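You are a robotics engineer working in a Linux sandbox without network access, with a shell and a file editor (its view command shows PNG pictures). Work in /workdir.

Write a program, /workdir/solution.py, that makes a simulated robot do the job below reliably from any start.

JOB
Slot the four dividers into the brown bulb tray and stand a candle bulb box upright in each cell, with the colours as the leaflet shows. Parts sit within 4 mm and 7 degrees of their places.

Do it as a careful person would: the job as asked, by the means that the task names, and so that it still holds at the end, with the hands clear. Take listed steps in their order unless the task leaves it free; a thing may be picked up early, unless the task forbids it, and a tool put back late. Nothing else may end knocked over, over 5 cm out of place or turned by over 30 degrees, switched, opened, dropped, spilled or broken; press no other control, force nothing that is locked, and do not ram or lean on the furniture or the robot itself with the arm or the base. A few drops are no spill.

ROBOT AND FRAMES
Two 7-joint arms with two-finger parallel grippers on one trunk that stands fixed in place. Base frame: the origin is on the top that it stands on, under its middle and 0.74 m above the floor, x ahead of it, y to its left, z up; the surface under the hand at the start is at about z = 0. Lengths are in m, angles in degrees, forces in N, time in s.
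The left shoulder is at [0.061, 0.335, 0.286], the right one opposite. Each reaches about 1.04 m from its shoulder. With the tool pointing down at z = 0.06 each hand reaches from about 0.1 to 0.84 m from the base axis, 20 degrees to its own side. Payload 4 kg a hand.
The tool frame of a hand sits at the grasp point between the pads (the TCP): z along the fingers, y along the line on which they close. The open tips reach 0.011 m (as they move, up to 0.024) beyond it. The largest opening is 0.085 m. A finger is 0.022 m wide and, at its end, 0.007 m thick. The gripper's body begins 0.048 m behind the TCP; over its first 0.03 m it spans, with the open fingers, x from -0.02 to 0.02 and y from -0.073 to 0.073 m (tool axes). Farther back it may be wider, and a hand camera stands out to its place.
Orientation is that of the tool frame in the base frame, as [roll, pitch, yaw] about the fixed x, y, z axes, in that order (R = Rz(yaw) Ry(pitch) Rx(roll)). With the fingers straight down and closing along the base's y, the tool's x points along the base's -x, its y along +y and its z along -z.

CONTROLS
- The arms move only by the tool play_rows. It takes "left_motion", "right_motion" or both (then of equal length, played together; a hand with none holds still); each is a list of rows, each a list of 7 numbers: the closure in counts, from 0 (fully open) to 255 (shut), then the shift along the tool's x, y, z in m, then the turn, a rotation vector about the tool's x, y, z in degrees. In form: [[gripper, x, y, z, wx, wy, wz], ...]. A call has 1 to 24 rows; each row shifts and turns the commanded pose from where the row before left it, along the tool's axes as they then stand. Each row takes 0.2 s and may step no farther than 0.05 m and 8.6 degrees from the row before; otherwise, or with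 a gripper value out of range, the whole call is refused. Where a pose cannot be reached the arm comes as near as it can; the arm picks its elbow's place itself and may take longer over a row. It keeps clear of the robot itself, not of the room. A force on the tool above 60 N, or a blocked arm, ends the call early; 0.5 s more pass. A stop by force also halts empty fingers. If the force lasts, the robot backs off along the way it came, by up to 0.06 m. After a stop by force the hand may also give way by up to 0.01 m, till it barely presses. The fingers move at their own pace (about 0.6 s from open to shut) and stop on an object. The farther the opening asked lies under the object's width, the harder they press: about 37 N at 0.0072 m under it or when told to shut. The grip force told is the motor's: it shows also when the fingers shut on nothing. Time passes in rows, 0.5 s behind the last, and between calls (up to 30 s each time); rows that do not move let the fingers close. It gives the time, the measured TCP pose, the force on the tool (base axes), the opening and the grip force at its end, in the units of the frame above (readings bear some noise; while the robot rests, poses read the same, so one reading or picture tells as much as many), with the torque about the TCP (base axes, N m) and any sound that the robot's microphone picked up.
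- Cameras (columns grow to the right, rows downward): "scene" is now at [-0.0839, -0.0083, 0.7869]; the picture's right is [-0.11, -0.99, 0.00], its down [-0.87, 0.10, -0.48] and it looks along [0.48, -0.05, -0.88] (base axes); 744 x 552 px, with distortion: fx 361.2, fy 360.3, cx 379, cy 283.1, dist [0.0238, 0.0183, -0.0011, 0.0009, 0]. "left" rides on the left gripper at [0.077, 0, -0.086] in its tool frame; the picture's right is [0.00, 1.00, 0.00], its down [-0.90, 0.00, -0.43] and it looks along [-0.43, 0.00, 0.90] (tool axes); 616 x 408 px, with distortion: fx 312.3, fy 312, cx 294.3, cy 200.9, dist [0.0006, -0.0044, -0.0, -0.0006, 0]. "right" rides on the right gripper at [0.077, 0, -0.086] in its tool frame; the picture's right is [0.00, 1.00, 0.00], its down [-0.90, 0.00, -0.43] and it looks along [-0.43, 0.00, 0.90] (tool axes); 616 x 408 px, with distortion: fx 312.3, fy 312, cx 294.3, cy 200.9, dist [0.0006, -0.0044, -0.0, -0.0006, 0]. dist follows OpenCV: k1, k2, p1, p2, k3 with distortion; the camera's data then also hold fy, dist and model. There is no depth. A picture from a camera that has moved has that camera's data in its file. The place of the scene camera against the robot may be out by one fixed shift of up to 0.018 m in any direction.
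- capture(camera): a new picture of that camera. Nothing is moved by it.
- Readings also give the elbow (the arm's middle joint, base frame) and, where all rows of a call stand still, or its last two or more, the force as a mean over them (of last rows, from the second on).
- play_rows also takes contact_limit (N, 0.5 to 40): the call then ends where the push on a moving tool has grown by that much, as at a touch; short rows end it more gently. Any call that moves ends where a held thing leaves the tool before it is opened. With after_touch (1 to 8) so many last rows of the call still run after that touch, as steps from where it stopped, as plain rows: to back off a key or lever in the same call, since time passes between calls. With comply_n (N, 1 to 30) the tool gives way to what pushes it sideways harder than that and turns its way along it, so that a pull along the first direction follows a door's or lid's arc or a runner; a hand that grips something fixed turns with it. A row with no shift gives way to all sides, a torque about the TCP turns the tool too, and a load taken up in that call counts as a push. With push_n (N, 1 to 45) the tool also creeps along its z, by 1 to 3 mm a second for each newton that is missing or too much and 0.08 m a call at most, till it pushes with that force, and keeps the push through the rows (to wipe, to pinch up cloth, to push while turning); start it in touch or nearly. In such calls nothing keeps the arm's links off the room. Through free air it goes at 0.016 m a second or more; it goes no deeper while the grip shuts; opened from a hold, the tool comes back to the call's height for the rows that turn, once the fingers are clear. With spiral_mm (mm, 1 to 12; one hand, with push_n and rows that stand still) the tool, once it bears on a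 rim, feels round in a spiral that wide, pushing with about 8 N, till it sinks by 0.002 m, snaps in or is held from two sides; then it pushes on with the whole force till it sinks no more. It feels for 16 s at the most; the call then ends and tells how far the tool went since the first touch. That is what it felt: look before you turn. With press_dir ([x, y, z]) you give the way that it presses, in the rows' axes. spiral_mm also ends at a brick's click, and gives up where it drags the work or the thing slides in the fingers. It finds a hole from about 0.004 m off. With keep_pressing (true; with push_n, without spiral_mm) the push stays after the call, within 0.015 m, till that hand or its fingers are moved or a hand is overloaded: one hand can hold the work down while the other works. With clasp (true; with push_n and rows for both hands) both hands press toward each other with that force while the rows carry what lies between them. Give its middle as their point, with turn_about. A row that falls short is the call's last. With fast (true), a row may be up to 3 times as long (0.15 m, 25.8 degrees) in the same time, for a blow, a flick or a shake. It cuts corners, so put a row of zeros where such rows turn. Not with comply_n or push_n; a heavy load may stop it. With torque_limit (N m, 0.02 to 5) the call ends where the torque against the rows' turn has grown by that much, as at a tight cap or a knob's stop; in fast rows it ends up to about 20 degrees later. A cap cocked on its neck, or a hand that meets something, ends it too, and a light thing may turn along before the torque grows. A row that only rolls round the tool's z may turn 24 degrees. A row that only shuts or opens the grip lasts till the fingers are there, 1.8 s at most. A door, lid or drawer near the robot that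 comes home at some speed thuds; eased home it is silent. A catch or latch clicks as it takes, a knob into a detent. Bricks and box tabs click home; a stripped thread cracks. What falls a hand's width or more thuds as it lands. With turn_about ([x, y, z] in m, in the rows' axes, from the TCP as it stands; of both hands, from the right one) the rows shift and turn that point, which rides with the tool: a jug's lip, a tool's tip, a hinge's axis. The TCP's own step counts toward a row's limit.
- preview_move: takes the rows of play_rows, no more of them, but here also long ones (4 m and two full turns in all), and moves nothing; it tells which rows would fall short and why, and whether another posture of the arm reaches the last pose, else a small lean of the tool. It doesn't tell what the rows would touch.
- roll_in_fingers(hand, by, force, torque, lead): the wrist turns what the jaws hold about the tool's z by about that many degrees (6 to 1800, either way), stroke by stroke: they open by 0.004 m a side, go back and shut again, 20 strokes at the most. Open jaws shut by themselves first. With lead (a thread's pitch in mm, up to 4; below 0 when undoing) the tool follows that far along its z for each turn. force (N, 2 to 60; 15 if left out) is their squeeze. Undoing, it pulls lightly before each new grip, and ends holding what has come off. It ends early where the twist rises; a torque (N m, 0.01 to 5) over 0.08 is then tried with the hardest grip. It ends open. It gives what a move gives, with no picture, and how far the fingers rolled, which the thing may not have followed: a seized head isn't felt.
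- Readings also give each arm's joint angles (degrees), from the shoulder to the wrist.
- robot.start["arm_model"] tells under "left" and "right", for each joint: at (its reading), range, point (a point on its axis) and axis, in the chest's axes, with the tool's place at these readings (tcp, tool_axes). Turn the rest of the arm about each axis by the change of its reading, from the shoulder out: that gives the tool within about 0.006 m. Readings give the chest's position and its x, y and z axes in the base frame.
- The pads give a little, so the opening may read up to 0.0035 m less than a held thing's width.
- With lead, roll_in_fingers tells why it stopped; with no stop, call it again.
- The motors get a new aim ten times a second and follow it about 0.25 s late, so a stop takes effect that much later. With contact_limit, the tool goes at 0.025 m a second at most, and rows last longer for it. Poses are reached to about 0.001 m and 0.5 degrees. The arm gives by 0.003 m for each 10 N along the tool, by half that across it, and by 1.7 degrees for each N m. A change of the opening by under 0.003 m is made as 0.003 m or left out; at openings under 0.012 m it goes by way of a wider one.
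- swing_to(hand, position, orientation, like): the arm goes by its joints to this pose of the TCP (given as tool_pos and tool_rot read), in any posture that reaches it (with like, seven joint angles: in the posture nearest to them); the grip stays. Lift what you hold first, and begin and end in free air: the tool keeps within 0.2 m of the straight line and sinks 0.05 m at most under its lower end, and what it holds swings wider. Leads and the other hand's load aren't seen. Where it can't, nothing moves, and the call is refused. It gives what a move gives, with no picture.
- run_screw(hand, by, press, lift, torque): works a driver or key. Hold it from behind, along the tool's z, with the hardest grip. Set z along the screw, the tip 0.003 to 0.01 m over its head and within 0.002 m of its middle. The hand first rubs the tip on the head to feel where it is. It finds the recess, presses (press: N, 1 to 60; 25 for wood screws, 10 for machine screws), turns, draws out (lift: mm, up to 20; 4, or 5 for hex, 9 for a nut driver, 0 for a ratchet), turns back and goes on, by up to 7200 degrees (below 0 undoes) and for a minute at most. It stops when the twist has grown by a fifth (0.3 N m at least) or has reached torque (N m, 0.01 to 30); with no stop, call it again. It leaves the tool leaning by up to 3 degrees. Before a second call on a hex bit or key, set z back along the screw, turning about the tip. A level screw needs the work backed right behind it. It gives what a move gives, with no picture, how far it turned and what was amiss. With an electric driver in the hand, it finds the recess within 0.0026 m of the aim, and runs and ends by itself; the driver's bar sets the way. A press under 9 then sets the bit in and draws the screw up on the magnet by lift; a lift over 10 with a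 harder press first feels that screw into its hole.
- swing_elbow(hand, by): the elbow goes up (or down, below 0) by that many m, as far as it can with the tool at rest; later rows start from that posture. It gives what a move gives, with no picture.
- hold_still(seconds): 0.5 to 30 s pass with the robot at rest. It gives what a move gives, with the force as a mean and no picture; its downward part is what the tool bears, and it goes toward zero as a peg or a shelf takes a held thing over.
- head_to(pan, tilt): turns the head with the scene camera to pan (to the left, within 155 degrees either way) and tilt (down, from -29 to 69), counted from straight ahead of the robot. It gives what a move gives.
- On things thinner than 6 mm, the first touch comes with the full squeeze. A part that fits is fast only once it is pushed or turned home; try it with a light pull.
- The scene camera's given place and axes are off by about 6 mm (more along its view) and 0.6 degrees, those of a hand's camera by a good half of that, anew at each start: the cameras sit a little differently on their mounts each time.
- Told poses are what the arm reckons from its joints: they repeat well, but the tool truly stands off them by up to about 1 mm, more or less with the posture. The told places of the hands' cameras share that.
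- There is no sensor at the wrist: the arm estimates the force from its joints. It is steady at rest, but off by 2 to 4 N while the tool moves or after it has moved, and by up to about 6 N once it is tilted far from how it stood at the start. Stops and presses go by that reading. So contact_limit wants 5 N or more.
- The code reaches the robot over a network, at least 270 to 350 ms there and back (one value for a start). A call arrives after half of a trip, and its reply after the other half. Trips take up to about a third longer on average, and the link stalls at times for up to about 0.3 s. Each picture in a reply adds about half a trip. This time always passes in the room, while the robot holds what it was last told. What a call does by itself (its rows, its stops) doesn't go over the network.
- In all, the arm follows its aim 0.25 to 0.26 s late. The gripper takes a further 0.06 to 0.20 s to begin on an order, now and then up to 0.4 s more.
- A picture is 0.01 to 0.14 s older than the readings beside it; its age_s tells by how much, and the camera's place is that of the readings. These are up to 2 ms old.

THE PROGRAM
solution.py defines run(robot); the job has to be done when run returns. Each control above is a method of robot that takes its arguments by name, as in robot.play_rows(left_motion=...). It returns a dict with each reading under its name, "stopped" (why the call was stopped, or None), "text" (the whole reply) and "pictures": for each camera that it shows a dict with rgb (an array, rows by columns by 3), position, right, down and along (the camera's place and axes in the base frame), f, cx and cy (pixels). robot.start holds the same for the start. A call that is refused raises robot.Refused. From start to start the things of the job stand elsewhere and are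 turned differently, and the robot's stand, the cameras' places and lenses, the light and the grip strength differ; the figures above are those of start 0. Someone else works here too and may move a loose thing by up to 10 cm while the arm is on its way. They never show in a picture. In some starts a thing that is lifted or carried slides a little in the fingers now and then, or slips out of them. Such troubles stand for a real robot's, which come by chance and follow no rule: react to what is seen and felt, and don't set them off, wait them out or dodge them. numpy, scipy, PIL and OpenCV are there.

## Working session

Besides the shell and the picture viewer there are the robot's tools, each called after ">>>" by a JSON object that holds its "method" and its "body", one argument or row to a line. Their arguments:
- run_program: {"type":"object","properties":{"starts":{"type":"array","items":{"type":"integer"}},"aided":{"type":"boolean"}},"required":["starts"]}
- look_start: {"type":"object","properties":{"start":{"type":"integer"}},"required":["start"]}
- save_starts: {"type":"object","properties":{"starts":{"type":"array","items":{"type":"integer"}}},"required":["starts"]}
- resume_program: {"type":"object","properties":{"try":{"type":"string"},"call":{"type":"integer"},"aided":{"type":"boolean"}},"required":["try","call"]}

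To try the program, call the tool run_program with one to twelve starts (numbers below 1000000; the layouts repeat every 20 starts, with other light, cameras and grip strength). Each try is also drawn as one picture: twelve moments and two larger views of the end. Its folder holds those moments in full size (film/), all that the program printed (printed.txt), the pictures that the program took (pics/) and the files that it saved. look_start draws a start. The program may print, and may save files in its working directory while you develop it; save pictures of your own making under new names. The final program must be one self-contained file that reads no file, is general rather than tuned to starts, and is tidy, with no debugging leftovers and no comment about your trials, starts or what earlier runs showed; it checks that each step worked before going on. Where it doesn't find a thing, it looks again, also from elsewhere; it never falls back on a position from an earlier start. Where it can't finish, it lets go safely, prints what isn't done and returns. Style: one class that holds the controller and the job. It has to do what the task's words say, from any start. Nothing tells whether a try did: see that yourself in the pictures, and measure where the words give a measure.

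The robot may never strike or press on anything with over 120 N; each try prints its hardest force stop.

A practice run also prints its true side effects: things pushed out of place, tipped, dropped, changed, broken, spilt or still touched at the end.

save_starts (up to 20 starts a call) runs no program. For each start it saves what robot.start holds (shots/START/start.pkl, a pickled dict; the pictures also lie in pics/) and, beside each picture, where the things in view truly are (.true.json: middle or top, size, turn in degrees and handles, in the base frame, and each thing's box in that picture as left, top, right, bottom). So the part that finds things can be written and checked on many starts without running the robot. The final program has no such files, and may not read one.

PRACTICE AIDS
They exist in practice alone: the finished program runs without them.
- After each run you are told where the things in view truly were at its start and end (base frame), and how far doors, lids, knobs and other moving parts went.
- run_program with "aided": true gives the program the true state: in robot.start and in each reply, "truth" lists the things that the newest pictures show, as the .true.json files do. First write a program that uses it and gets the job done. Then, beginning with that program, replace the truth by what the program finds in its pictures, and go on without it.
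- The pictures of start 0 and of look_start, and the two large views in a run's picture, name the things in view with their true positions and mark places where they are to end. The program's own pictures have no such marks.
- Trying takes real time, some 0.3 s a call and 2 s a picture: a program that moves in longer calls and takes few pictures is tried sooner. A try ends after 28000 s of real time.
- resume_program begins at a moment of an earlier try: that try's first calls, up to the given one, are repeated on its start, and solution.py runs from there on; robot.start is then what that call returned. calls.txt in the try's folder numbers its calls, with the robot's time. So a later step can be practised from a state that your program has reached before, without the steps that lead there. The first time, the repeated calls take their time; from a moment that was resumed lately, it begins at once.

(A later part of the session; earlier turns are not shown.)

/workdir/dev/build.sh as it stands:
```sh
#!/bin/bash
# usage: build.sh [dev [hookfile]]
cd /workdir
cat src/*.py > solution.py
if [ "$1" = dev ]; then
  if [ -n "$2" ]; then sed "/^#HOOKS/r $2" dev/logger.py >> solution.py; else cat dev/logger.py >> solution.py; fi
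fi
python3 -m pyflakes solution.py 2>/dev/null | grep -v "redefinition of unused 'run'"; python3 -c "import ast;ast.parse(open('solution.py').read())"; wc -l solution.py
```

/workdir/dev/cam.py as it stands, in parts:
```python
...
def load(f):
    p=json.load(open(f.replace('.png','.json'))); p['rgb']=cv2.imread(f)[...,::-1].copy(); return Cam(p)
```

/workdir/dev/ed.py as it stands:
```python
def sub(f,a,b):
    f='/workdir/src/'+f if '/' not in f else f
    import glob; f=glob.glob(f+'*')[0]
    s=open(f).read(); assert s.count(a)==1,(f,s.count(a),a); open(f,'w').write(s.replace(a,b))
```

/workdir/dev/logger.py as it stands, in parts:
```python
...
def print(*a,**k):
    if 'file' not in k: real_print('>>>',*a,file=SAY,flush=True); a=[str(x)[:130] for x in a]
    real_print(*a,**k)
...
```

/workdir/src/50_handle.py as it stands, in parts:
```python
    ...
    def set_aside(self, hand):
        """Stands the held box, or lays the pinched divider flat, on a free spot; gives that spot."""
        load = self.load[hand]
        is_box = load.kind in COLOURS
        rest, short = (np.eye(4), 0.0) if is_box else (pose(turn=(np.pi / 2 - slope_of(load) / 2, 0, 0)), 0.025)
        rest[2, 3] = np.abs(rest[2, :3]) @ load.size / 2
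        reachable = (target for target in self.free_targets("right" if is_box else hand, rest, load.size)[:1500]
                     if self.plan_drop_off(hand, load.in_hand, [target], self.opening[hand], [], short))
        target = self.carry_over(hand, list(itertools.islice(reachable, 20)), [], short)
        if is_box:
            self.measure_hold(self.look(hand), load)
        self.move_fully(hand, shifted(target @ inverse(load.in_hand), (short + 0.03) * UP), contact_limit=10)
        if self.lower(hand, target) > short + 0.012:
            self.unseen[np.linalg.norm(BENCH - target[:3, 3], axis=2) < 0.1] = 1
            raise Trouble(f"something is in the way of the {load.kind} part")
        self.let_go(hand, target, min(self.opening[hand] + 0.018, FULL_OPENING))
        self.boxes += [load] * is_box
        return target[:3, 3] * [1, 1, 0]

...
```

```bash
cd /workdir; cat src/02_vision.py src/03_shapes.py
```

```text
# ---------------------------------------------------------------------- pictures

def undistorted(picture):
    """The picture as a pinhole camera would take it, and that camera's matrix."""
    lens = np.array([[picture["f"], 0, picture["cx"]],
                     [0, picture.get("fy", picture["f"]), picture["cy"]], [0, 0, 1.0]])
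    distortion = np.array(picture.get("dist", np.zeros(5)), float)
    return cv2.undistort(np.ascontiguousarray(picture["rgb"]), lens, distortion).astype(np.float32), lens


def bench_grey(image):
    """The colour cast and the brightness of the grey that fills most of a picture."""
    pixels = cv2.resize(image, None, fx=0.125, fy=0.125, interpolation=cv2.INTER_AREA).reshape(-1, 3) + 1
    pixels = pixels[pixels.mean(1) >= np.percentile(pixels.mean(1), 45)]
    tint = np.log(pixels / pixels.mean(1, keepdims=True))
    cast = np.zeros(3)
    for width in (0.12, 0.08, 0.05, 0.04, 0.04):
        weight = np.exp(-np.sum((tint - cast) ** 2, 1) / (2 * width ** 2)) + 1e-9
        cast = weight @ tint / weight.sum()
    return np.exp(cast), weight @ pixels.mean(1) / weight.sum()


def colour_maps(image):
    """How much each pixel of a balanced picture looks like each material, from 0 to 1."""
    logs = np.log(cv2.GaussianBlur(image, (0, 0), 0.8) + 0.04)
    red, yellow = logs[..., 0] - logs[..., 1], logs[..., 1] - logs[..., 2]

    def above(value, softness=0.08):
        return np.clip(0.5 + value / softness, 0, 1)

    lit = above(logs.max(2) + 1.7, 0.3)
    maps = {"blue": above(-0.16 - yellow, 0.12) * above(0.05 - red),
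            "green": above(-0.13 - red, 0.14) * above(yellow - 0.04),
            "orange": (above(red - np.minimum(0.19 + 0.36 * yellow, 0.46)) * above(yellow - 0.25)
                       * above(0.8 - red))}
    maps["brown"] = above(yellow - 0.15) * above(red - 0.05) * above(0.6 - red) * (1 - maps["orange"])
    maps["paper"] = above(logs[..., 1] - 0.05, 0.3) * above(red + yellow - 0.05) * above(0.2 - yellow)
    maps["card"] = above(logs[..., 1] + 0.25, 0.3) * above(red + yellow - 0.07) * above(0.2 - yellow)
    return {name: share * lit for name, share in maps.items()}


def project(view, points):
    """The pixels of points; those behind the camera land far outside the picture."""
    seen = apply(inverse(view.pose), points) @ view.lens.T
    return np.where(seen[..., 2:] > 0.01, seen[..., :2] / np.maximum(seen[..., 2:], 0.01), -1e4)


def on_level(view, pixels, height):
    """Where the rays through pixels meet a level plane."""
    pixels = np.asarray(pixels, float)
    rays = np.concatenate([pixels, np.ones_like(pixels[..., :1])], -1) @ np.linalg.inv(view.lens).T
    rays = rays @ view.pose[:3, :3].T
    return view.pose[:3, 3] + rays * (height - view.pose[2, 3]) / np.minimum(rays[..., 2:], -1e-3)


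def sample(image, pixels, outside=0.0):
    """The picture's values at an array of pixels."""
    flat = pixels.reshape(-1, pixels.shape[-2], 2).astype(np.float32)
    values = cv2.remap(image, flat, None, cv2.INTER_LINEAR, borderValue=(outside,) * 4)
    return values.reshape(pixels.shape[:-1] + image.shape[2:])


def in_sight(view, points, blocks=()):
    """Which points lie inside the picture with neither the robot nor a block before them."""
    pixels = project(view, points)
    depths = apply(inverse(view.pose), points)[..., 2]
    seen = sample(view.nearness, pixels.reshape(1, -1, 2), 1e3).reshape(depths.shape) * np.abs(depths) < 1
    return seen & unblocked(view.pose, points, blocks)


def unblocked(camera, points, blocks):
    """Which points have no block between them and a camera."""
    seen = np.ones(np.shape(points)[:-1], bool)
    for frame, size in blocks:
        eye, local = apply(inverse(frame), camera[:3, 3]), apply(inverse(frame), points)
        half, ray = np.asarray(size) / 2 - 0.0003, local - eye + 1e-12
        enter = ((-half * np.sign(ray) - eye) / ray).max(-1)
        leave = ((half * np.sign(ray) - eye) / ray).min(-1)
        seen &= (enter > leave) | (enter > 1) | (leave < 0)
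    return seen


# ---------------------------------------------------------------------- shapes

CORNERS = np.array(list(itertools.product((-0.5, 0.5), repeat=3)))
LATTICE = np.array(list(itertools.product(np.linspace(-0.5, 0.5, 8), repeat=3)))


def standing(size, foot=0.0, x=0.0, y=0.0):
    """A block (pose, size) with its underside at the given height."""
    return pose((x, y, foot + size[2] / 2)), np.asarray(size, float)


def placed(frame, blocks):
    return [(frame @ block, size) for block, size in blocks]


def blocks_of(things, but=()):
    return [(thing.pose, thing.size) for thing in things if not any(thing is other for other in but)]


def line(start, end, width=0.0, piece=0.0153):
    """A straight edge, or a cut edge of card of some width, as rows of (start, end, width)."""
    count = max(round(np.linalg.norm(np.subtract(end, start)) / piece), 1)
    stops = np.linspace(start, end, count + 1)
    return np.c_[stops[:-1], stops[1:], np.full(count, width)]


def block_edges(block, top=0.015, rest=0.015):
    """A block's edges, cut into pieces of one length round its top and of another elsewhere."""
    corners = apply(block[0], CORNERS * block[1])
    pairs = [(i, i + bit) for i in range(8) for bit in (1, 2, 4) if not i & bit]
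    return np.vstack([line(corners[i], corners[j], piece=top if i & 1 else rest) for i, j in pairs])


def silhouette(view, blocks, corner=(0, 0), shape=None):
    """The mask of blocks in the picture, or in a window of it."""
    mask = np.zeros(shape or view.image.shape[:2], np.uint8)
    for frame, size in blocks:
        pixels = project(view, apply(frame, CORNERS * size))
        if pixels.min() < -5e3:
            pixels = project(view, apply(frame, LATTICE * size))
            pixels = pixels[np.abs(pixels).max(1) < 5e3]
        if len(pixels) > 2:
            cv2.fillConvexPoly(mask, cv2.convexHull(np.int32((pixels - corner) * 8)), 1, shift=3)
    return mask


def match_silhouette(view, evidence, blocks, frames, reach):
    """Slides a shape over the bench from each of the frames; gives the best (score, frame)."""
    best = (-1.0, frames[0])
    for frame in frames:
        shape = placed(frame, blocks)
        pixels = np.vstack([project(view, apply(block, CORNERS * size)) for block, size in shape])
        scale = view.lens[0, 0] / np.linalg.norm(frame[:3, 3] - view.pose[:3, 3])
        rim, slide = int(0.006 * scale) + 2, int(reach * scale) + 1
        corner = np.floor(pixels.min(0)) - rim
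        width, height = np.int32(pixels.max(0) - corner) + rim + 2
        if max(width, height) > 900:
            continue
        inside = silhouette(view, shape, corner, (height, width))
        around = cv2.dilate(inside, np.ones((2 * rim + 1,) * 2, np.uint8)) - inside
        template = np.float32(inside / max(inside.sum(), 1) - 0.7 * around / max(around.sum(), 1))
        window = cv2.warpAffine(evidence, np.c_[np.eye(2), slide - corner],
                                (int(width) + 2 * slide, int(height) + 2 * slide))
        _, score, _, at = cv2.minMaxLoc(cv2.matchTemplate(window, template, cv2.TM_CCORR))
        if score > best[0]:
            middle = (frame @ blocks[0][0])[:3, 3]
            moved = on_level(view, project(view, middle) + np.subtract(at, slide), middle[2])
            best = (score, shifted(frame, moved - middle))
    return best


# ---------------------------------------------------------------------- fitting edges

def edge_candidates(view, frame, lines, reach):
    """Looks across each line for edges, or for the flutes of a cut edge of card.

    Gives the lines' normals in the picture, and the offsets along them and the strengths
    of the likeliest candidates.
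    """
    start, end = project(view, apply(frame, lines[:, :3])), project(view, apply(frame, lines[:, 3:6]))
    normals = unit((end - start)[:, ::-1] * [1, -1])
    offsets = np.arange(-reach - 6, reach + 6.1, 0.5)
    along = np.linspace(start, end, 16, endpoint=False).swapaxes(0, 1) + (end - start)[:, None] / 32
    patch = sample(view.image, along[:, :, None] + offsets[:, None] * normals[:, None, None])
    level = ndimage.gaussian_filter1d(patch.mean((1, 3)), 6, axis=1) + 0.25
    slope = ndimage.gaussian_filter1d(patch.mean(1), 1.3, axis=1, order=1) * 2
    tone = slope.mean(2, keepdims=True)
    response = np.linalg.norm(tone + 2.5 * (slope - tone), axis=2) / level / 0.08
    cut = lines[:, 6] > 0
    if cut.any():
        middles = (lines[cut, :3] + lines[cut, 3:6]) / 2
        aside = unit(np.cross(UP, lines[cut, 3:6] - lines[cut, :3])) * lines[cut, 6:]
        span = project(view, apply(frame, middles + aside)) - project(view, apply(frame, middles))
        width = np.maximum(np.abs(np.sum(span * normals[cut], 1)), 2)[:, None, None]
        window = np.exp(-(np.subtract.outer(offsets, offsets) / (0.45 * width)) ** 2)
        ripple = ndimage.gaussian_filter1d(patch[cut].mean(3), 0.8, axis=1, order=1).std(1) / level[cut]
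        ripple = (window @ ripple[..., None])[..., 0] / window.sum(2)
        response[cut] = np.maximum(ripple - np.percentile(ripple, 15, axis=1)[:, None], 0) / 0.01
    before, here, after = response[:, 11:-13], response[:, 12:-12], response[:, 13:-11]
    peaks = np.where((here > before) & (here >= after), here, 0)
    places = offsets[12:-12] + 0.25 * (after - before) / np.maximum(2 * here - before - after, 1e-9)
    best = np.argsort(-peaks, axis=1)[:, :int(reach / 4) + 2]
    peaks = np.take_along_axis(peaks, best, 1)
    places = np.where(peaks > 0, np.take_along_axis(places, best, 1), 0)
    return normals, places, peaks ** 2 / (peaks ** 2 + 0.5 * peaks + 0.5)


def fit(views, shape, frame, freedom, hidden_by=()):
    """Moves a shape until its lines lie on the edges in the views.

    `freedom` holds the likely errors along and about the frame's axes. Gives the pose, the
    share of the visible lines that found an edge, their number, and what each was matched to.
    """
    freedom = np.asarray(freedom, float)
    moves = np.diag(freedom)[freedom > 0]
    middles = (shape.lines[:, :3] + shape.lines[:, 3:6]) / 2
    random = np.random.default_rng(0)
    change = np.zeros(len(moves))

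    def moved(amounts):
        return frame @ pose(*np.split(amounts @ moves, 2))

    for stage in range(3):
        now, parts = moved(change), []
        for view in views:
            ends = apply(now, shape.lines[:, :6].reshape(-1, 2, 3))
            seen = in_sight(view, 0.9 * ends + 0.1 * ends[:, ::-1], [*placed(now, shape.blocks), *hidden_by])
            seen = seen.all(1) & (np.linalg.norm(np.diff(project(view, ends), axis=1)[:, 0], axis=1) > 2.5)
            pixels = project(view, apply(now, middles[seen]))
            slopes = np.stack([project(view, apply(moved(change + 0.01 * step), middles[seen])) - pixels
                               for step in np.eye(len(moves))], 1) / 0.01
            if seen.any():
                parts.append(Record(view=view, index=np.flatnonzero(seen), pixels=pixels, slopes=slopes))
        if sum(len(part.index) for part in parts) < 3:
            return Record(pose=frame, support=0.0, count=0, parts=[])
        spread = np.percentile(np.concatenate([np.linalg.norm(p.slopes, axis=1).max(1) for p in parts]), 80)
        reach = int(np.clip(2.5 * spread * (1, 0.3, 0)[stage], 3, 32))
        for part in parts:
            part.normals, part.places, part.strengths = edge_candidates(
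                part.view, now, shape.lines[part.index], reach)
        slopes = np.vstack([np.einsum("npk,nk->np", part.slopes, part.normals) for part in parts])
        places, strengths = (np.vstack([getattr(part, name) for part in parts])
                             for name in ("places", "strengths"))

        depths = np.concatenate([np.linalg.norm(apply(now, middles[part.index]) - part.view.pose[:3, 3], axis=1)
                                 for part in parts])
        play = 0.0004 * views[0].lens[0, 0] / depths[:, None]

        def votes(steps, tolerance):
            misses = places - (steps @ slopes.T)[..., None]
            return strengths * np.exp(-0.5 * misses ** 2 / (tolerance ** 2 + play ** 2))

        steps = np.zeros((1, len(moves)))
        for scatter in ((1.2, 0.5, 0.2, 0.08), (0.3, 0.1), ())[stage]:
            noise = random.normal(size=(150 * len(moves), len(moves))) * scatter
            steps = np.vstack([steps, steps[random.integers(len(steps), size=len(noise))] + noise])
            score = votes(steps, max(0.3 * scatter * spread, 0.6)).max(2).sum(1)
            steps = steps[np.argsort(0.3 * np.sum((change + steps) ** 2, 1) - score)[:12]]
        step = steps[0]
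        for tolerance in (1.1, 0.8, 0.6, 0.6, 0.6):
            weights = votes(step, tolerance)
            targets, weights = np.sum(weights * places, 1) / (weights.sum(1) + 1e-9), weights.max(1)
            normal = slopes.T * weights @ slopes + 0.3 * np.eye(len(moves))
            step = np.linalg.solve(normal, slopes.T @ (weights * targets) - 0.3 * change)
        change = change + step
    cuts = np.cumsum([len(part.index) for part in parts])[:-1]
    for part, target, weight in zip(parts, np.split(targets, cuts), np.split(weights, cuts)):
        part.points, part.weights = middles[part.index], weight
        part.pixels = part.pixels + target[:, None] * part.normals
    return Record(pose=moved(change), support=weights.mean(), count=len(weights), parts=parts)


def tray_shape():
    """The flutes on the rim, which show a little off the middle of each wall."""
    x, y = (TRAY[:2] - CARD) / 2 - [0, 0.00045]
    rim = [line((side * x, -y, TRAY[2]), (side * x, y, TRAY[2]), CARD) for side in (-1, 1)]
    rim += [line((side * 0.006, end * y, TRAY[2]), (side * (x - CARD), end * y, TRAY[2]), CARD)
            for side in (-1, 1) for end in (-1, 1)]
    return Record(lines=np.vstack(rim) - [0.0006, 0.0005, 0, 0.0006, 0.0005, 0, 0],
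                  blocks=[standing(TRAY), standing(BOARD)])


def board_shape():
    lines = block_edges(standing(BOARD))
    return Record(lines=lines[np.minimum(lines[:, 2], lines[:, 5]) > BOARD[2] / 2], blocks=tray_shape().blocks)


def leaflet_shape():
    """The outlines of the sheet and of its picture of the tray from above."""
    lines = []
    for middle, size, piece in (((0, 0, SHEET[1] / 2), SHEET, 0.03), (PANEL_MIDDLE, (0.128, 0.066), 0.015)):
        corners = apply(SHEET_POSE, middle + CORNERS[[0, 1, 3, 2, 0]] * (0, *size))
        lines += [line(start, end, piece=piece) for start, end in zip(corners, corners[1:])]
    return Record(lines=np.vstack(lines), blocks=[(SHEET_POSE @ pose((0.003, 0, SHEET[1] / 2)), (0.004, *SHEET))])


def divider_shape(kind):
    """The flutes along the top and the outline of both faces; x runs along the divider."""
    size = np.array([DIVIDER_LENGTH[kind], CARD, DIVIDER_HEIGHT])
    x, y, z = size / 2
    if kind == "long":
        blocks = [(np.eye(4), size - [0.02, 0, 0]), standing((*size[:2], 0.023), z - 0.023)]
        half = [(x, z, x, z - 0.023), (x - 0.01, z - 0.023, x - 0.01, 0.006 - z)]
        half += [(slot, z - 0.006, slot, 0) for slot in (0.0018, PITCH[1] - 0.0018, PITCH[1] + 0.0018)]
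    else:
        blocks = [(np.eye(4), size)]
        half = [(x, z, x, 0.006 - z), (0.0018, 0, 0.0018, 0.006 - z)]
    level = [(0.005, z, x, z), (0.005, -z, blocks[0][1][0] / 2 - 0.004, -z)]
    outline = [line((end * x0, side * y, z0), (end * x1, side * y, z1), piece=piece)
               for strokes, piece in ((half, 0.01), (level, 0.02)) for x0, z0, x1, z1 in strokes
               for end in (-1, 1) for side in (-1, 1)]
    top = line((-x, 0, z), (x, 0, z), CARD)
    return Record(lines=np.vstack([top, *outline]), blocks=blocks, size=size, top=Record(lines=top, blocks=[]))


def solid_shape(block, top, rest):
    return Record(lines=block_edges(block, top, rest), blocks=[block])


SHEET_POSE = pose((0, 0, 0.005), (0, np.radians(30), 0))
PANEL = apply(SHEET_POSE, [PANEL_MIDDLE + PANEL_PITCH * np.array([0, column - 1.5, 0.5 - row])
                           for row, column in CELLS])
TRAY_SHAPE, BOARD_SHAPE, LEAFLET_SHAPE = tray_shape(), board_shape(), leaflet_shape()
MOUNTED_TRAY_SHAPE = Record(lines=np.vstack([TRAY_SHAPE.lines, BOARD_SHAPE.lines]), blocks=TRAY_SHAPE.blocks)
RACK_SHAPE, BOX_SHAPE = solid_shape(standing(RACK), 0.013, 0.025), solid_shape((np.eye(4), BOX), 0.0095, 0.02)
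SQUEEZED_BOX_SHAPE = solid_shape((np.eye(4), BOX - [0, 0.0012, 0]), 0.0095, 0.02)
DIVIDER_SHAPES = {kind: divider_shape(kind) for kind in DIVIDER_LENGTH}
BENCH = np.stack(np.meshgrid(np.arange(-0.14, 0.62, 0.02), np.arange(-0.8, 0.36, 0.02), [0.0]), -1)[:, :, 0]
CAMERA_MOUNT = pose((0.077, 0, -0.086), Rotation.from_euler("xyz", (-25.5, 0, 90), degrees=True).as_matrix())


# ---------------------------------------------------------------------- finding things in one view

def likely_places(view, evidence, heights, blur, least):
    """Places on the bench above which the evidence is strong at all the heights, best first."""
    step = 0.005
    grid = np.stack(np.meshgrid(np.arange(-0.3, 0.8, step), np.arange(-0.85, 0.7, step), [0.0]), -1)[:, :, 0]
    score = np.mean([sample(evidence, project(view, grid + height * UP)) for height in heights], 0)
    score = ndimage.gaussian_filter(score, blur / step)
    peaks = (score == ndimage.maximum_filter(score, int(2 * blur / step) + 3)) & (score > least)
    return grid[peaks][np.argsort(-score[peaks])][:16]


def find_leaflet(view):
    """The pose of the leaflet that shows eight coloured cells on white paper, or None."""
    ring = [(0, y, z) for y in np.linspace(-0.05, 0.05, 4) for z in (-0.042, 0.042)]
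    ring += [(0, y, z) for y in (-0.072, 0.073) for z in (-0.02, 0.02)]
    places = np.array(list(itertools.product(np.arange(0.25, 0.8, 0.007), np.arange(-0.5, 0.5, 0.007), [0])))
    coloured = cv2.blur(sum(view.colours[colour] for colour in COLOURS), (3, 3))
    best = (0.3, None)
    for yaw in np.radians(np.arange(-40, 41, 8)):
        turned = upright(0, 0, 0, yaw)
        cells = sample(coloured, project(view, places[:, None] + apply(turned, PANEL)))
        paper = sample(view.colours["paper"],
                       project(view, places[:, None] + apply(turned @ SHEET_POSE, PANEL_MIDDLE + ring)))
        score = cells.mean(1) ** 2 * paper.mean(1)
        if score.max() > best[0]:
            best = (score.max(), shifted(turned, places[score.argmax()]))
    if best[1] is None:
        return None
    found = fit([view], LEAFLET_SHAPE, best[1], (0.012, 0.008, 0, 0, 0, 0.07))
    return found.pose if found.support > 0.45 else None


def find_brown(view, shape, hidden=()):
    """The poses at which a brown thing's shape fits the picture, with their scores, best first."""
    evidence = view.colours["brown"] * (1 - silhouette(view, hidden))
    found = [match_silhouette(view, evidence, shape.blocks,
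                              [upright(*place, yaw) for yaw in np.radians(np.arange(-90, 90, 7.5))], 0.05)
             for place in likely_places(view, evidence, [0.02], 0.03, 0.2)[:6]]
    return sorted(found, key=lambda entry: -entry[0])


def fit_fallen(views, kind, place, hidden_by):
    """The lying or leaning divider that fits the views best near a place; its y axis points upwards."""
    shape, evidence, fits = DIVIDER_SHAPES[kind], views[0].colours["card"], []
    for slope, height in RESTING_POSES:
        frames = [upright(*place[:2], height, yaw) @ pose(turn=(np.pi / 2 - slope, 0, 0))
                  for yaw in np.radians(np.arange(0, 360 if slope else 180, 7.5))]
        start = match_silhouette(views[0], evidence, shape.blocks, frames, 0.05)[1]
        for turn in (0, np.pi):
            found = fit(views, shape, start @ pose(turn=(0, turn, 0)), (0.004, 0.005, 0.004, 0.1, 0.05, 0.05), hidden_by)
            face = apply(found.pose, LATTICE * shape.blocks[0][1] * 0.9)
            seen = [in_sight(view, face, hidden_by) for view in views]
            filled = sum(sample(view.colours["card"], project(view, face)[None])[0] @ shown
                         for view, shown in zip(views, seen)) / (np.sum(seen) + len(face) / 4)
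            fits.append(Record(kind=kind, pose=found.pose, size=shape.size,
                               score=found.support * filled * (found.pose[2, 1] > 0.4)))
    return max(fits, key=lambda divider: divider.score)


def colour_cover(view, colour, frame, hidden_by):
    """The share of a box that is in plain sight, and the share of that which has its colour."""
    points = apply(frame, LATTICE * (BOX - 0.004))
    points[::3, 2] = points[:, 2].max()
    pixels = project(view, points)[None]
    own = sample(view.colours[colour], pixels)[0]
    others = sum(sample(view.colours[other], pixels)[0] for other in COLOURS if other != colour)
    seen = in_sight(view, points, hidden_by) * np.clip(1 - others, 0, 1)
    return seen.mean(), own @ seen / (seen.sum() + 1e-6)


def fit_box(view, colour, place, hidden_by):
    """The box of a colour that fits the picture best near a place on the bench."""
    frames = [upright(*place[:2], BOX[2] / 2, yaw) for yaw in np.radians(np.arange(0, 90, 11.25))]
    others = sum(view.colours[other] for other in COLOURS if other != colour)
    covered = view.nearness * apply(inverse(view.pose), frames[0][:3, 3])[2] > 1
    evidence = np.maximum(view.colours[colour], 0.4 * np.maximum(others, covered))
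    outlines = (BOX_SHAPE.blocks, [standing((*BOX[:2], 0.001), BOX[2] / 2)])
    starts = [match_silhouette(view, evidence - 0.4, blocks, frames, 0.025)[1] for blocks in outlines]
    found = max((fit([view], BOX_SHAPE, start, (0.003, 0.003, 0, 0, 0, 0.2), hidden_by) for start in starts),
                key=lambda found: found.support * colour_cover(view, colour, found.pose, hidden_by)[1])
    seen, filled = colour_cover(view, colour, found.pose, hidden_by)
    distance = np.linalg.norm(found.pose[:3, 3] - view.pose[:3, 3])
    return Record(kind=colour, pose=found.pose, size=BOX, support=found.support, seen=seen, filled=filled,
                  doubt=distance / (found.support * seen * filled + 1e-6) ** 2, age=0)


def find_boxes(view, hidden_by, explained):
    """The bulb boxes that stand on the bench, other than those that are explained."""
    boxes = []
    for colour in COLOURS:
        fresh = view.colours[colour] * (1 - silhouette(view, explained))
        places = likely_places(view, fresh, BOX[2] * np.array([0.1, 0.4, 0.7, 0.9, 1, 1]), 0.009, 0.4)
        candidates = [fit_box(view, colour, place, hidden_by) for place in places
                      if in_sight(view, place + [[0, 0, 0.03], [0, 0, 0.09]], hidden_by).any()]
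        for box in sorted(candidates, key=lambda box: box.doubt):
            mask = silhouette(view, [(box.pose, BOX)]) > 0
            if (all(apart(box.pose, other.pose) > 0.036 for other in boxes) and box.seen > 0.55
                    and box.filled > 0.55 and box.support > 0.5 and fresh[mask].mean() > 0.25):
                boxes.append(box)
                fresh[mask] = 0
    return boxes
```

```bash
cd /workdir; sed -i 's/,20))$/,int(sys.argv[2])))/' dev/f1.py; (python3 dev/f1.py 'range(0,10)' 8 > /tmp/a.txt 2>&1 &) ; python3 dev/f1.py 'range(10,20)' 8; sleep 5; cat /tmp/a.txt
```

```text
10 | [0.34 0.09] | box 8 [0.18 0.16] ->42 0.6s | long 8 [0.4  0.32] ->4 0.8s | short 8 [0.4  0.26] ->4 0.8s
11 | [ 0.34 -0.  ] | box 8 [ 0.32 -0.18] ->43 0.6s | long 8 [0.44 0.32] ->4 0.9s | short 8 [0.36 0.16] ->4 0.5s
12 | [0.24 0.05] | box 8 [0.08 0.12] ->30 0.7s | long 8 [0.1 0. ] ->4 0.9s | short 8 [0.12 0.04] ->5 0.8s
13 | [ 0.34 -0.21] | box 8 [ 0.16 -0.08] ->51 0.6s | long 8 [0.42 0.06] ->4 0.9s | short 8 [ 0.14 -0.1 ] ->4 0.6s
14 | [ 0.34 -0.  ] | box 8 [ 0.38 -0.38] ->74 0.6s | long 8 [0.38 0.24] ->4 0.9s | short 8 [0.42 0.24] ->4 0.6s
15 | [ 0.34 -0.05] | box 8 [ 0.16 -0.12] ->55 0.7s | long 8 [0.18 0.18] ->5 0.9s | short 8 [ 0.12 -0.1 ] ->4 0.8s
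16 | [ 0.34 -0.01] | box 8 [ 0.12 -0.1 ] ->45 0.6s | long 8 [0.12 0.02] ->4 0.9s | short 8 [ 0.12 -0.1 ] ->5 0.8s
17 | [ 0.34 -0.11] | box 8 [ 0.16 -0.02] ->58 0.7s | long 8 [0.18 0.04] ->4 1.1s | short 8 [0.16 0.06] ->4 0.6s
18 | [ 0.34 -0.01] | box 8 [0.18 0.1 ] ->66 0.6s | long 8 [0.2  0.12] ->4 1.1s | short 8 [0.18 0.1 ] ->4 0.8s
19 | [ 0.34 -0.  ] | box 8 [ 0.36 -0.46] ->45 0.7s | long 8 [0.38 0.24] ->4 0.9s | short 8 [0.4  0.22] ->4 0.6s
0 | [ 0.34 -0.  ] | box 8 [0.18 0.08] ->63 0.6s | long 8 [0.16 0.08] ->4 1.0s | short 8 [0.16 0.08] ->4 0.6s
1 | [0.29 0.05] | box 8 [ 0.4  -0.44] ->25 0.6s | long 8 [0.14 0.04] ->5 0.8s | short 8 [0.14 0.06] ->4 0.7s
2 | [ 0.29 -0.11] | box 8 [ 0.14 -0.04] ->42 0.7s | long 8 [ 0.1  -0.06] ->4 0.9s | short 8 [0.14 0.  ] ->4 0.6s
3 | [ 0.34 -0.11] | box 8 [ 0.14 -0.02] ->43 0.6s | long 8 [0.12 0.02] ->5 0.9s | short 8 [ 0.16 -0.04] ->4 0.6s
4 | [ 0.34 -0.  ] | box 8 [0.14 0.06] ->52 0.6s | long 8 [0.12 0.02] ->4 0.9s | short 8 [0.4  0.24] ->4 0.6s
5 | [ 0.34 -0.06] | box 8 [ 0.4  -0.32] ->48 0.6s | long 8 [0.38 0.2 ] ->4 0.9s | short 8 [0.42 0.22] ->4 0.6s
6 | [ 0.34 -0.05] | box 8 [ 0.42 -0.5 ] ->51 0.7s | long 8 [0.1 0. ] ->4 1.0s | short 8 [0.16 0.1 ] ->4A 1.2s
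7 | [ 0.34 -0.1 ] | box 8 [0.16 0.06] ->58 0.6s | long 8 [0.16 0.1 ] ->4 0.9s | short 8 [0.14 0.08] ->4 0.7s
8 | [0.34 0.1 ] | box 8 [ 0.38 -0.24] ->74 0.6s | long 8 [0.2  0.04] ->4 0.8s | short 8 [0.16 0.06] ->4 0.6s
9 | [ 0.24 -0.06] | box 8 [0.02 0.14] ->33 0.7s | long 6 [0.36 0.18] ->5 0.9s | short 8 [0.38 0.24] ->5 0.6s
```

```bash
cd /workdir; python3 - <<'E'
exec(open('/workdir/dev/ed.py').read())
sub('50','itertools.islice(reachable, 20)','itertools.islice(reachable, 8)')
E
grep -n "islice" src/50_handle.py; dev/build.sh dev dev/h_drop3.py; ls runs | tail -5; ls shots | head -30; python3 - <<'E'
import json,glob,collections
for f in sorted(glob.glob('/workdir/shots/*/pics/*scene.true.json'))[:20]:
    d=json.load(open(f)); 
    T=d if isinstance(d,list) else d.get('things',d)
    print(f.split('/')[3],dict(collections.Counter(t['name'] for t in T)))
E
```

```text
116:        target = self.carry_over(hand, list(itertools.islice(reachable, 8)), [], short)
1853 solution.py
021_start70
022_start64
022_start65
022_start66
022_start67
0
1
10
11
12
13
14
15
16
17
18
19
2
3
4
5
6
7
8
9
0 {'long divider': 1, 'short divider': 3, 'green candle bulb box': 2, 'blue candle bulb box': 4, 'orange candle bulb box': 2, 'bulb tray leaflet': 1, 'brown bulb tray': 1, 'divider rack': 1}
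1 {'long divider': 1, 'short divider': 3, 'green candle bulb box': 2, 'blue candle bulb box': 4, 'orange candle bulb box': 2, 'bulb tray leaflet': 1, 'divider rack': 1, 'brown bulb tray': 1}
10 {'long divider': 1, 'short divider': 3, 'green candle bulb box': 2, 'blue candle bulb box': 4, 'orange candle bulb box': 2, 'bulb tray leaflet': 1, 'grip shell': 1, 'brown bulb tray': 1, 'black thumb nut': 1}
11 {'long divider': 1, 'short divider': 3, 'green candle bulb box': 2, 'blue candle bulb box': 4, 'orange candle bulb box': 2, 'brown bulb tray': 1, 'bulb tray leaflet': 1, 'divider rack': 1}
12 {'long divider': 1, 'short divider': 3, 'green candle bulb box': 2, 'blue candle bulb box': 4, 'orange candle bulb box': 2, 'bulb tray leaflet': 1, 'brown bulb tray': 1, 'grip shell': 1, 'divider rack': 1}
13 {'long divider': 1, 'short divider': 3, 'green candle bulb box': 2, 'blue candle bulb box': 3, 'orange candle bulb box': 2, 'bulb tray leaflet': 1, 'brown bulb tray': 1, 'grip shell': 1, 'divider rack': 1}
14 {'long divider': 1, 'short divider': 3, 'green candle bulb box': 2, 'blue candle bulb box': 4, 'orange candle bulb box': 2, 'bulb tray leaflet': 1, 'grip shell': 1, 'brown bulb tray': 1, 'black thumb nut': 1}
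15 {'long divider': 1, 'short divider': 3, 'green candle bulb box': 2, 'blue candle bulb box': 4, 'orange candle bulb box': 2, 'divider rack': 1, 'bulb tray leaflet': 1, 'brown bulb tray': 1, 'grip shell': 1}
16 {'long divider': 1, 'short divider': 3, 'green candle bulb box': 2, 'blue candle bulb box': 4, 'orange candle bulb box': 2, 'bulb tray leaflet': 1, 'divider rack': 1, 'grip shell': 1, 'brown bulb tray': 1}
17 {'long divider': 1, 'short divider': 3, 'green candle bulb box': 2, 'blue candle bulb box': 4, 'orange candle bulb box': 2, 'bulb tray leaflet': 1, 'divider rack': 1, 'brown bulb tray': 1, 'grip shell': 1}
18 {'long divider': 1, 'short divider': 3, 'green candle bulb box': 2, 'blue candle bulb box': 4, 'orange candle bulb box': 2, 'bulb tray leaflet': 1, 'brown bulb tray': 1, 'divider rack': 1, 'grip shell': 1}
19 {'long divider': 1, 'short divider': 3, 'green candle bulb box': 2, 'blue candle bulb box': 4, 'orange candle bulb box': 2, 'bulb tray leaflet': 1, 'brown bulb tray': 1, 'grip shell': 1, 'black thumb nut': 1}
2 {'long divider': 1, 'short divider': 3, 'green candle bulb box': 2, 'blue candle bulb box': 4, 'orange candle bulb box': 2, 'bulb tray leaflet': 1, 'brown bulb tray': 1, 'divider rack': 1}
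3 {'long divider': 1, 'short divider': 3, 'green candle bulb box': 2, 'blue candle bulb box': 4, 'orange candle bulb box': 2, 'bulb tray leaflet': 1, 'brown bulb tray': 1, 'divider rack': 1}
4 {'long divider': 1, 'short divider': 3, 'blue candle bulb box': 4, 'orange candle bulb box': 2, 'green candle bulb box': 1, 'bulb tray leaflet': 1, 'divider rack': 1, 'brown bulb tray': 1, 'grip shell': 1, 'black thumb nut': 1}
5 {'long divider': 1, 'short divider': 3, 'green candle bulb box': 1, 'blue candle bulb box': 4, 'orange candle bulb box': 2, 'bulb tray leaflet': 1, 'divider rack': 1, 'brown bulb tray': 1, 'grip shell': 1, 'black thumb nut': 1}
6 {'long divider': 1, 'short divider': 3, 'green candle bulb box': 2, 'blue candle bulb box': 4, 'orange candle bulb box': 2, 'bulb tray leaflet': 1, 'divider rack': 1, 'brown bulb tray': 1, 'grip shell': 1}
7 {'long divider': 1, 'short divider': 3, 'green candle bulb box': 1, 'blue candle bulb box': 4, 'orange candle bulb box': 2, 'bulb tray leaflet': 1, 'brown bulb tray': 1, 'divider rack': 1, 'grip shell': 1, 'black thumb nut': 1}
8 {'long divider': 1, 'short divider': 3, 'green candle bulb box': 2, 'blue candle bulb box': 4, 'orange candle bulb box': 2, 'brown bulb tray': 1, 'bulb tray leaflet': 1, 'side plate': 1, 'black thumb nut': 1}
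9 {'long divider': 1, 'short divider': 3, 'green candle bulb box': 2, 'blue candle bulb box': 4, 'orange candle bulb box': 2, 'bulb tray leaflet': 1, 'brown bulb tray': 1, 'divider rack': 1}
```

```bash
cd /workdir; python3 - <<'E'
import json,glob,collections,numpy as np
for s in range(20):
    T={}
    for f in sorted(glob.glob('/workdir/shots/%d/pics/*.true.json'%s)):
        d=json.load(open(f)); d=d if isinstance(d,list) else d.get('things',d)
        for t in d:
            if not any(k in t['name'] for k in ('divider','box','leaflet')): T[t['name']]=t
    tr=np.array(T['brown bulb tray']['centre'])
    print(s,tr[:2].round(2),[(k,np.round(t.get('centre',t.get('top')),2).tolist(),np.round(t['size'],2).tolist()) for k,t in T.items() if 'tray' not in k])
E
```

```text
0 [ 0.34 -0.  ] []
1 [0.29 0.04] []
2 [ 0.29 -0.1 ] []
3 [ 0.34 -0.1 ] []
4 [ 0.34 -0.  ] [('grip shell', [0.46, 0.47, 0.01], [0.12, 0.03, 0.02]), ('black thumb nut', [0.36, 0.48, 0.01], [0.03, 0.03, 0.02])]
5 [ 0.34 -0.06] [('grip shell', [0.46, 0.42, 0.01], [0.12, 0.03, 0.02]), ('black thumb nut', [0.36, 0.43, 0.01], [0.03, 0.03, 0.02])]
6 [ 0.34 -0.06] [('grip shell', [0.46, 0.42, 0.01], [0.12, 0.03, 0.02])]
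7 [ 0.34 -0.1 ] [('grip shell', [0.46, 0.37, 0.01], [0.12, 0.03, 0.02]), ('black thumb nut', [0.36, 0.38, 0.01], [0.03, 0.03, 0.02])]
8 [0.34 0.1 ] [('side plate', [0.45, 0.69, 0.01], [0.12, 0.07, 0.0]), ('black thumb nut', [0.36, 0.65, 0.01], [0.03, 0.03, 0.02])]
9 [ 0.24 -0.06] []
10 [0.34 0.1 ] [('grip shell', [0.46, 0.57, 0.01], [0.12, 0.03, 0.02]), ('black thumb nut', [0.36, 0.58, 0.01], [0.03, 0.03, 0.02])]
11 [ 0.34 -0.  ] []
12 [0.24 0.04] [('grip shell', [0.36, 0.52, 0.01], [0.12, 0.03, 0.02])]
13 [ 0.34 -0.2 ] [('grip shell', [0.46, 0.27, 0.01], [0.12, 0.03, 0.02])]
14 [ 0.34 -0.  ] [('grip shell', [0.46, 0.47, 0.01], [0.12, 0.03, 0.02]), ('black thumb nut', [0.36, 0.48, 0.01], [0.03, 0.03, 0.02])]
15 [ 0.34 -0.06] [('grip shell', [0.46, 0.42, 0.01], [0.12, 0.03, 0.02])]
16 [ 0.34 -0.  ] [('grip shell', [0.46, 0.47, 0.01], [0.12, 0.03, 0.02])]
17 [ 0.34 -0.1 ] [('grip shell', [0.46, 0.37, 0.01], [0.12, 0.03, 0.02])]
18 [ 0.34 -0.  ] [('grip shell', [0.46, 0.47, 0.01], [0.12, 0.03, 0.02])]
19 [ 0.34 -0.  ] [('grip shell', [0.46, 0.47, 0.01], [0.12, 0.03, 0.02]), ('black thumb nut', [0.36, 0.48, 0.01], [0.03, 0.03, 0.02])]
```

>>> {"method": "run_program", "body": {
  "starts": [67,71,72,73],
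  "aided": true
}}

```text
start 67: the program ran to its end; ended at 623 s after 260 calls; force stops 0; side effects: none; picture: runs/023_start67/film.png
truly, at the start (base frame, m): long divider middle [0.381, 0.182, 0.039], turned -68.0 degrees; short divider middle [0.27, 0.136, 0.039], turned -68.0 degrees; short divider middle [0.307, 0.151, 0.039], turned -68.0 degrees; short divider middle [0.344, 0.167, 0.039], turned -68.0 degrees; green candle bulb box middle [0.42, -0.291, 0.05], turned 36.0 degrees; blue candle bulb box middle [0.25, -0.274, 0.05], turned -15.0 degrees; blue candle bulb box middle [0.172, -0.077, 0.05], turned 85.0 degrees; orange candle bulb box middle [0.458, -0.053, 0.05], turned 111.0 degrees; orange candle bulb box middle [0.412, -0.401, 0.05], turned -167.0 degrees; blue candle bulb box middle [0.341, -0.32, 0.05], turned -55.0 degrees; blue candle bulb box middle [0.391, -0.52, 0.05], turned 6.0 degrees; divider rack middle [0.325, 0.159, 0.013], turned -68.0 degrees; bulb tray leaflet middle [0.608, -0.069, 0.133], turned -88.0 degrees; brown bulb tray middle [0.34, -0.105, 0.04], turned -90.0 degrees; grip shell middle [0.465, 0.374, 0.009], turned 0.0 degrees; black thumb nut middle [0.357, 0.381, 0.008], turned -90.0 degrees
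truly, at the end (base frame, m): long divider middle [0.34, -0.105, 0.042], turned 90.0 degrees; short divider middle [0.341, -0.149, 0.042], turned 180.0 degrees; short divider middle [0.34, -0.061, 0.042], turned 0.0 degrees; short divider middle [0.341, -0.105, 0.042], turned -180.0 degrees; green candle bulb box middle [0.42, -0.291, 0.05], turned 36.0 degrees; blue candle bulb box middle [0.25, -0.274, 0.05], turned -15.0 degrees; blue candle bulb box middle [0.172, -0.077, 0.05], turned 85.0 degrees; orange candle bulb box middle [0.458, -0.053, 0.05], turned 111.0 degrees; orange candle bulb box middle [0.412, -0.401, 0.05], turned -167.0 degrees; blue candle bulb box middle [0.341, -0.32, 0.05], turned -55.0 degrees; blue candle bulb box middle [0.391, -0.52, 0.05], turned 6.0 degrees; green candle bulb box middle [0.117, -0.442, 0.05], turned 34.0 degrees; blue tape roll middle [0.262, 0.385, 0.024], turned -90.0 degrees; black thumb nut middle [0.357, 0.381, 0.008], turned -90.0 degrees; black thumb nut middle [0.357, 0.448, 0.008], turned -90.0 degrees; grip shell middle [0.465, 0.374, 0.009], turned 0.0 degrees
Trying again: DROPPED
Trying again: the fingers did not close on the fallen divider
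Trying again: the short divider is no longer where it was
Trying again: DROPPED
Done: the dividers and the boxes are in the tray.
cpu 36 pictures 71 clock 622.7

start 71: the program ran to its end; ended at 617 s after 280 calls; force stops 0; side effects: none; picture: runs/023_start71/film.png
truly, at the start (base frame, m): long divider middle [0.341, 0.297, 0.039], turned -74.0 degrees; short divider middle [0.226, 0.263, 0.039], turned -74.0 degrees; short divider middle [0.264, 0.274, 0.039], turned -74.0 degrees; short divider middle [0.303, 0.286, 0.039], turned -74.0 degrees; green candle bulb box middle [0.41, -0.188, 0.05], turned -84.0 degrees; blue candle bulb box middle [0.486, -0.283, 0.05], turned -172.0 degrees; blue candle bulb box middle [0.309, -0.293, 0.05], turned 178.0 degrees; orange candle bulb box middle [0.102, -0.249, 0.05], turned 16.0 degrees; orange candle bulb box middle [0.178, 0.052, 0.05], turned 133.0 degrees; blue candle bulb box middle [0.304, -0.38, 0.05], turned 26.0 degrees; blue candle bulb box middle [0.184, -0.073, 0.05], turned -6.0 degrees; green candle bulb box middle [0.246, -0.483, 0.05], turned 7.0 degrees; divider rack middle [0.283, 0.28, 0.013], turned -74.0 degrees; bulb tray leaflet middle [0.566, -0.02, 0.133], turned -85.0 degrees; brown bulb tray middle [0.34, -0.005, 0.04], turned -90.0 degrees; grip shell middle [0.465, 0.474, 0.009], turned 0.0 degrees
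truly, at the end (base frame, m): long divider middle [0.339, -0.005, 0.042], turned -90.0 degrees; short divider middle [0.339, -0.049, 0.042], turned -179.0 degrees; short divider middle [0.339, 0.038, 0.042], turned 0.0 degrees; short divider middle [0.339, -0.006, 0.042], turned 180.0 degrees; green candle bulb box middle [0.41, -0.188, 0.05], turned -84.0 degrees; blue candle bulb box middle [0.486, -0.283, 0.05], turned -172.0 degrees; blue candle bulb box middle [0.309, -0.293, 0.05], turned 178.0 degrees; orange candle bulb box middle [0.102, -0.249, 0.05], turned 16.0 degrees; orange candle bulb box middle [0.178, 0.052, 0.05], turned 133.0 degrees; blue candle bulb box middle [0.304, -0.38, 0.05], turned 26.0 degrees; blue candle bulb box middle [0.184, -0.073, 0.05], turned -6.0 degrees; green candle bulb box middle [0.246, -0.483, 0.05], turned 7.0 degrees; blue tape roll middle [0.262, 0.485, 0.024], turned -90.0 degrees; divider rack middle [0.278, 0.28, 0.013], turned -76.0 degrees; black thumb nut middle [0.357, 0.481, 0.008], turned -90.0 degrees; grip shell middle [0.465, 0.474, 0.009], turned 0.0 degrees
Trying again: DROPPED
Trying again: the left hand did not get there (fell short)
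Trying again: DROPPED
Done: the dividers and the boxes are in the tray.
cpu 32 pictures 65 clock 616.8

start 72: the program ran to its end; ended at 733 s after 306 calls; force stops 0; side effects: none; picture: runs/023_start72/film.png
truly, at the start (base frame, m): long divider middle [0.288, 0.235, 0.039], turned -127.0 degrees; short divider middle [0.191, 0.307, 0.039], turned -127.0 degrees; short divider middle [0.223, 0.283, 0.039], turned -127.0 degrees; short divider middle [0.256, 0.259, 0.039], turned -127.0 degrees; green candle bulb box middle [-0.03, -0.27, 0.05], turned -173.0 degrees; blue candle bulb box middle [0.236, -0.221, 0.05], turned 10.0 degrees; blue candle bulb box middle [0.252, -0.14, 0.05], turned -144.0 degrees; orange candle bulb box middle [0.359, -0.07, 0.05], turned -160.0 degrees; orange candle bulb box middle [0.154, -0.222, 0.05], turned 115.0 degrees; blue candle bulb box middle [0.354, -0.23, 0.05], turned 38.0 degrees; blue candle bulb box middle [0.179, -0.128, 0.05], turned 27.0 degrees; green candle bulb box middle [0.224, -0.349, 0.05], turned -61.0 degrees; bulb tray leaflet middle [0.511, 0.082, 0.133], turned -92.0 degrees; grip shell middle [0.365, 0.524, 0.009], turned 0.0 degrees; divider rack middle [0.239, 0.271, 0.013], turned -127.0 degrees; brown bulb tray middle [0.24, 0.045, 0.04], turned -90.0 degrees
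truly, at the end (base frame, m): long divider middle [0.239, 0.045, 0.042], turned 90.0 degrees; short divider middle [0.173, 0.348, 0.016], turned -127.0 degrees; short divider middle [0.24, 0.088, 0.042], turned 180.0 degrees; short divider middle [0.239, 0.045, 0.042], turned 179.0 degrees; green candle bulb box middle [-0.03, -0.27, 0.05], turned -173.0 degrees; blue candle bulb box middle [0.236, -0.221, 0.05], turned 10.0 degrees; blue candle bulb box middle [0.252, -0.14, 0.05], turned -144.0 degrees; orange candle bulb box middle [0.359, -0.07, 0.05], turned -160.0 degrees; orange candle bulb box middle [0.154, -0.222, 0.05], turned 115.0 degrees; blue candle bulb box middle [0.354, -0.23, 0.05], turned 38.0 degrees; blue candle bulb box middle [0.179, -0.128, 0.05], turned 27.0 degrees; green candle bulb box middle [0.224, -0.349, 0.05], turned -61.0 degrees; divider rack middle [0.24, 0.271, 0.013], turned -127.0 degrees; grip shell middle [0.365, 0.524, 0.009], turned 0.0 degrees; black thumb nut middle [0.257, 0.531, 0.008], turned -90.0 degrees; blue tape roll middle [0.162, 0.535, 0.024], turned -90.0 degrees
Trying again: DROPPED
Trying again: the left hand did not get there (fell short)
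Trying again: DROPPED
Trying again: no short divider can be taken
Trying again: no short divider can be taken
Trying again: no short divider can be taken
Trying again: no short divider can be taken
Stopped: no short divider can be taken. Not done: right divider, box 1 of the back row, box 2 of the back row, box 3 of the back r
cpu 46 pictures 85 clock 732.2

start 73: the program ran to its end; ended at 890 s after 399 calls; force stops 0; side effects: none; picture: runs/023_start73/film.png
truly, at the start (base frame, m): long divider middle [0.286, 0.082, 0.039], turned -81.0 degrees; short divider middle [0.168, 0.063, 0.039], turned -81.0 degrees; short divider middle [0.208, 0.069, 0.039], turned -81.0 degrees; short divider middle [0.247, 0.076, 0.039], turned -81.0 degrees; green candle bulb box middle [0.266, -0.591, 0.05], turned 61.0 degrees; blue candle bulb box middle [0.316, -0.399, 0.05], turned -175.0 degrees; orange candle bulb box middle [0.165, -0.39, 0.05], turned -81.0 degrees; orange candle bulb box middle [0.327, -0.51, 0.05], turned -114.0 degrees; blue candle bulb box middle [0.427, -0.392, 0.05], turned 45.0 degrees; blue candle bulb box middle [0.166, -0.3, 0.05], turned -70.0 degrees; green candle bulb box middle [0.235, -0.211, 0.05], turned -106.0 degrees; bulb tray leaflet middle [0.602, -0.21, 0.133], turned -91.0 degrees; brown bulb tray middle [0.34, -0.205, 0.04], turned -90.0 degrees; divider rack middle [0.227, 0.072, 0.013], turned -81.0 degrees
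truly, at the end (base frame, m): long divider middle [0.339, -0.205, 0.042], turned 90.0 degrees; short divider middle [0.339, -0.249, 0.042], turned 0.0 degrees; short divider middle [0.34, -0.162, 0.042], turned -180.0 degrees; short divider middle [0.339, -0.206, 0.042], turned -180.0 degrees; green candle bulb box middle [0.266, -0.591, 0.05], turned 61.0 degrees; blue candle bulb box middle [0.106, -0.457, 0.05], turned -96.0 degrees; blue candle bulb box middle [0.316, -0.399, 0.05], turned -175.0 degrees; orange candle bulb box middle [0.165, -0.39, 0.05], turned -81.0 degrees; orange candle bulb box middle [0.327, -0.51, 0.05], turned -114.0 degrees; blue candle bulb box middle [0.427, -0.392, 0.05], turned 45.0 degrees; blue candle bulb box middle [0.166, -0.3, 0.05], turned -70.0 degrees; green candle bulb box middle [0.235, -0.211, 0.05], turned -106.0 degrees; brown bulb tray middle [0.34, -0.206, 0.04], turned -90.0 degrees; black thumb nut middle [0.357, 0.348, 0.008], turned -90.0 degrees; brake nut middle [0.355, 0.415, 0.008], turned -90.0 degrees; blue tape roll middle [0.262, 0.285, 0.024], turned -90.0 degrees
Trying again: DROPPED
Trying again: swing_to was refused: it found no way there; nothing moved
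Trying again: swing_to was refused: it found no way there; nothing moved
Trying again: DROPPED
Done: the dividers and the boxes are in the tray.
cpu 45 pictures 75 clock 889.6
```

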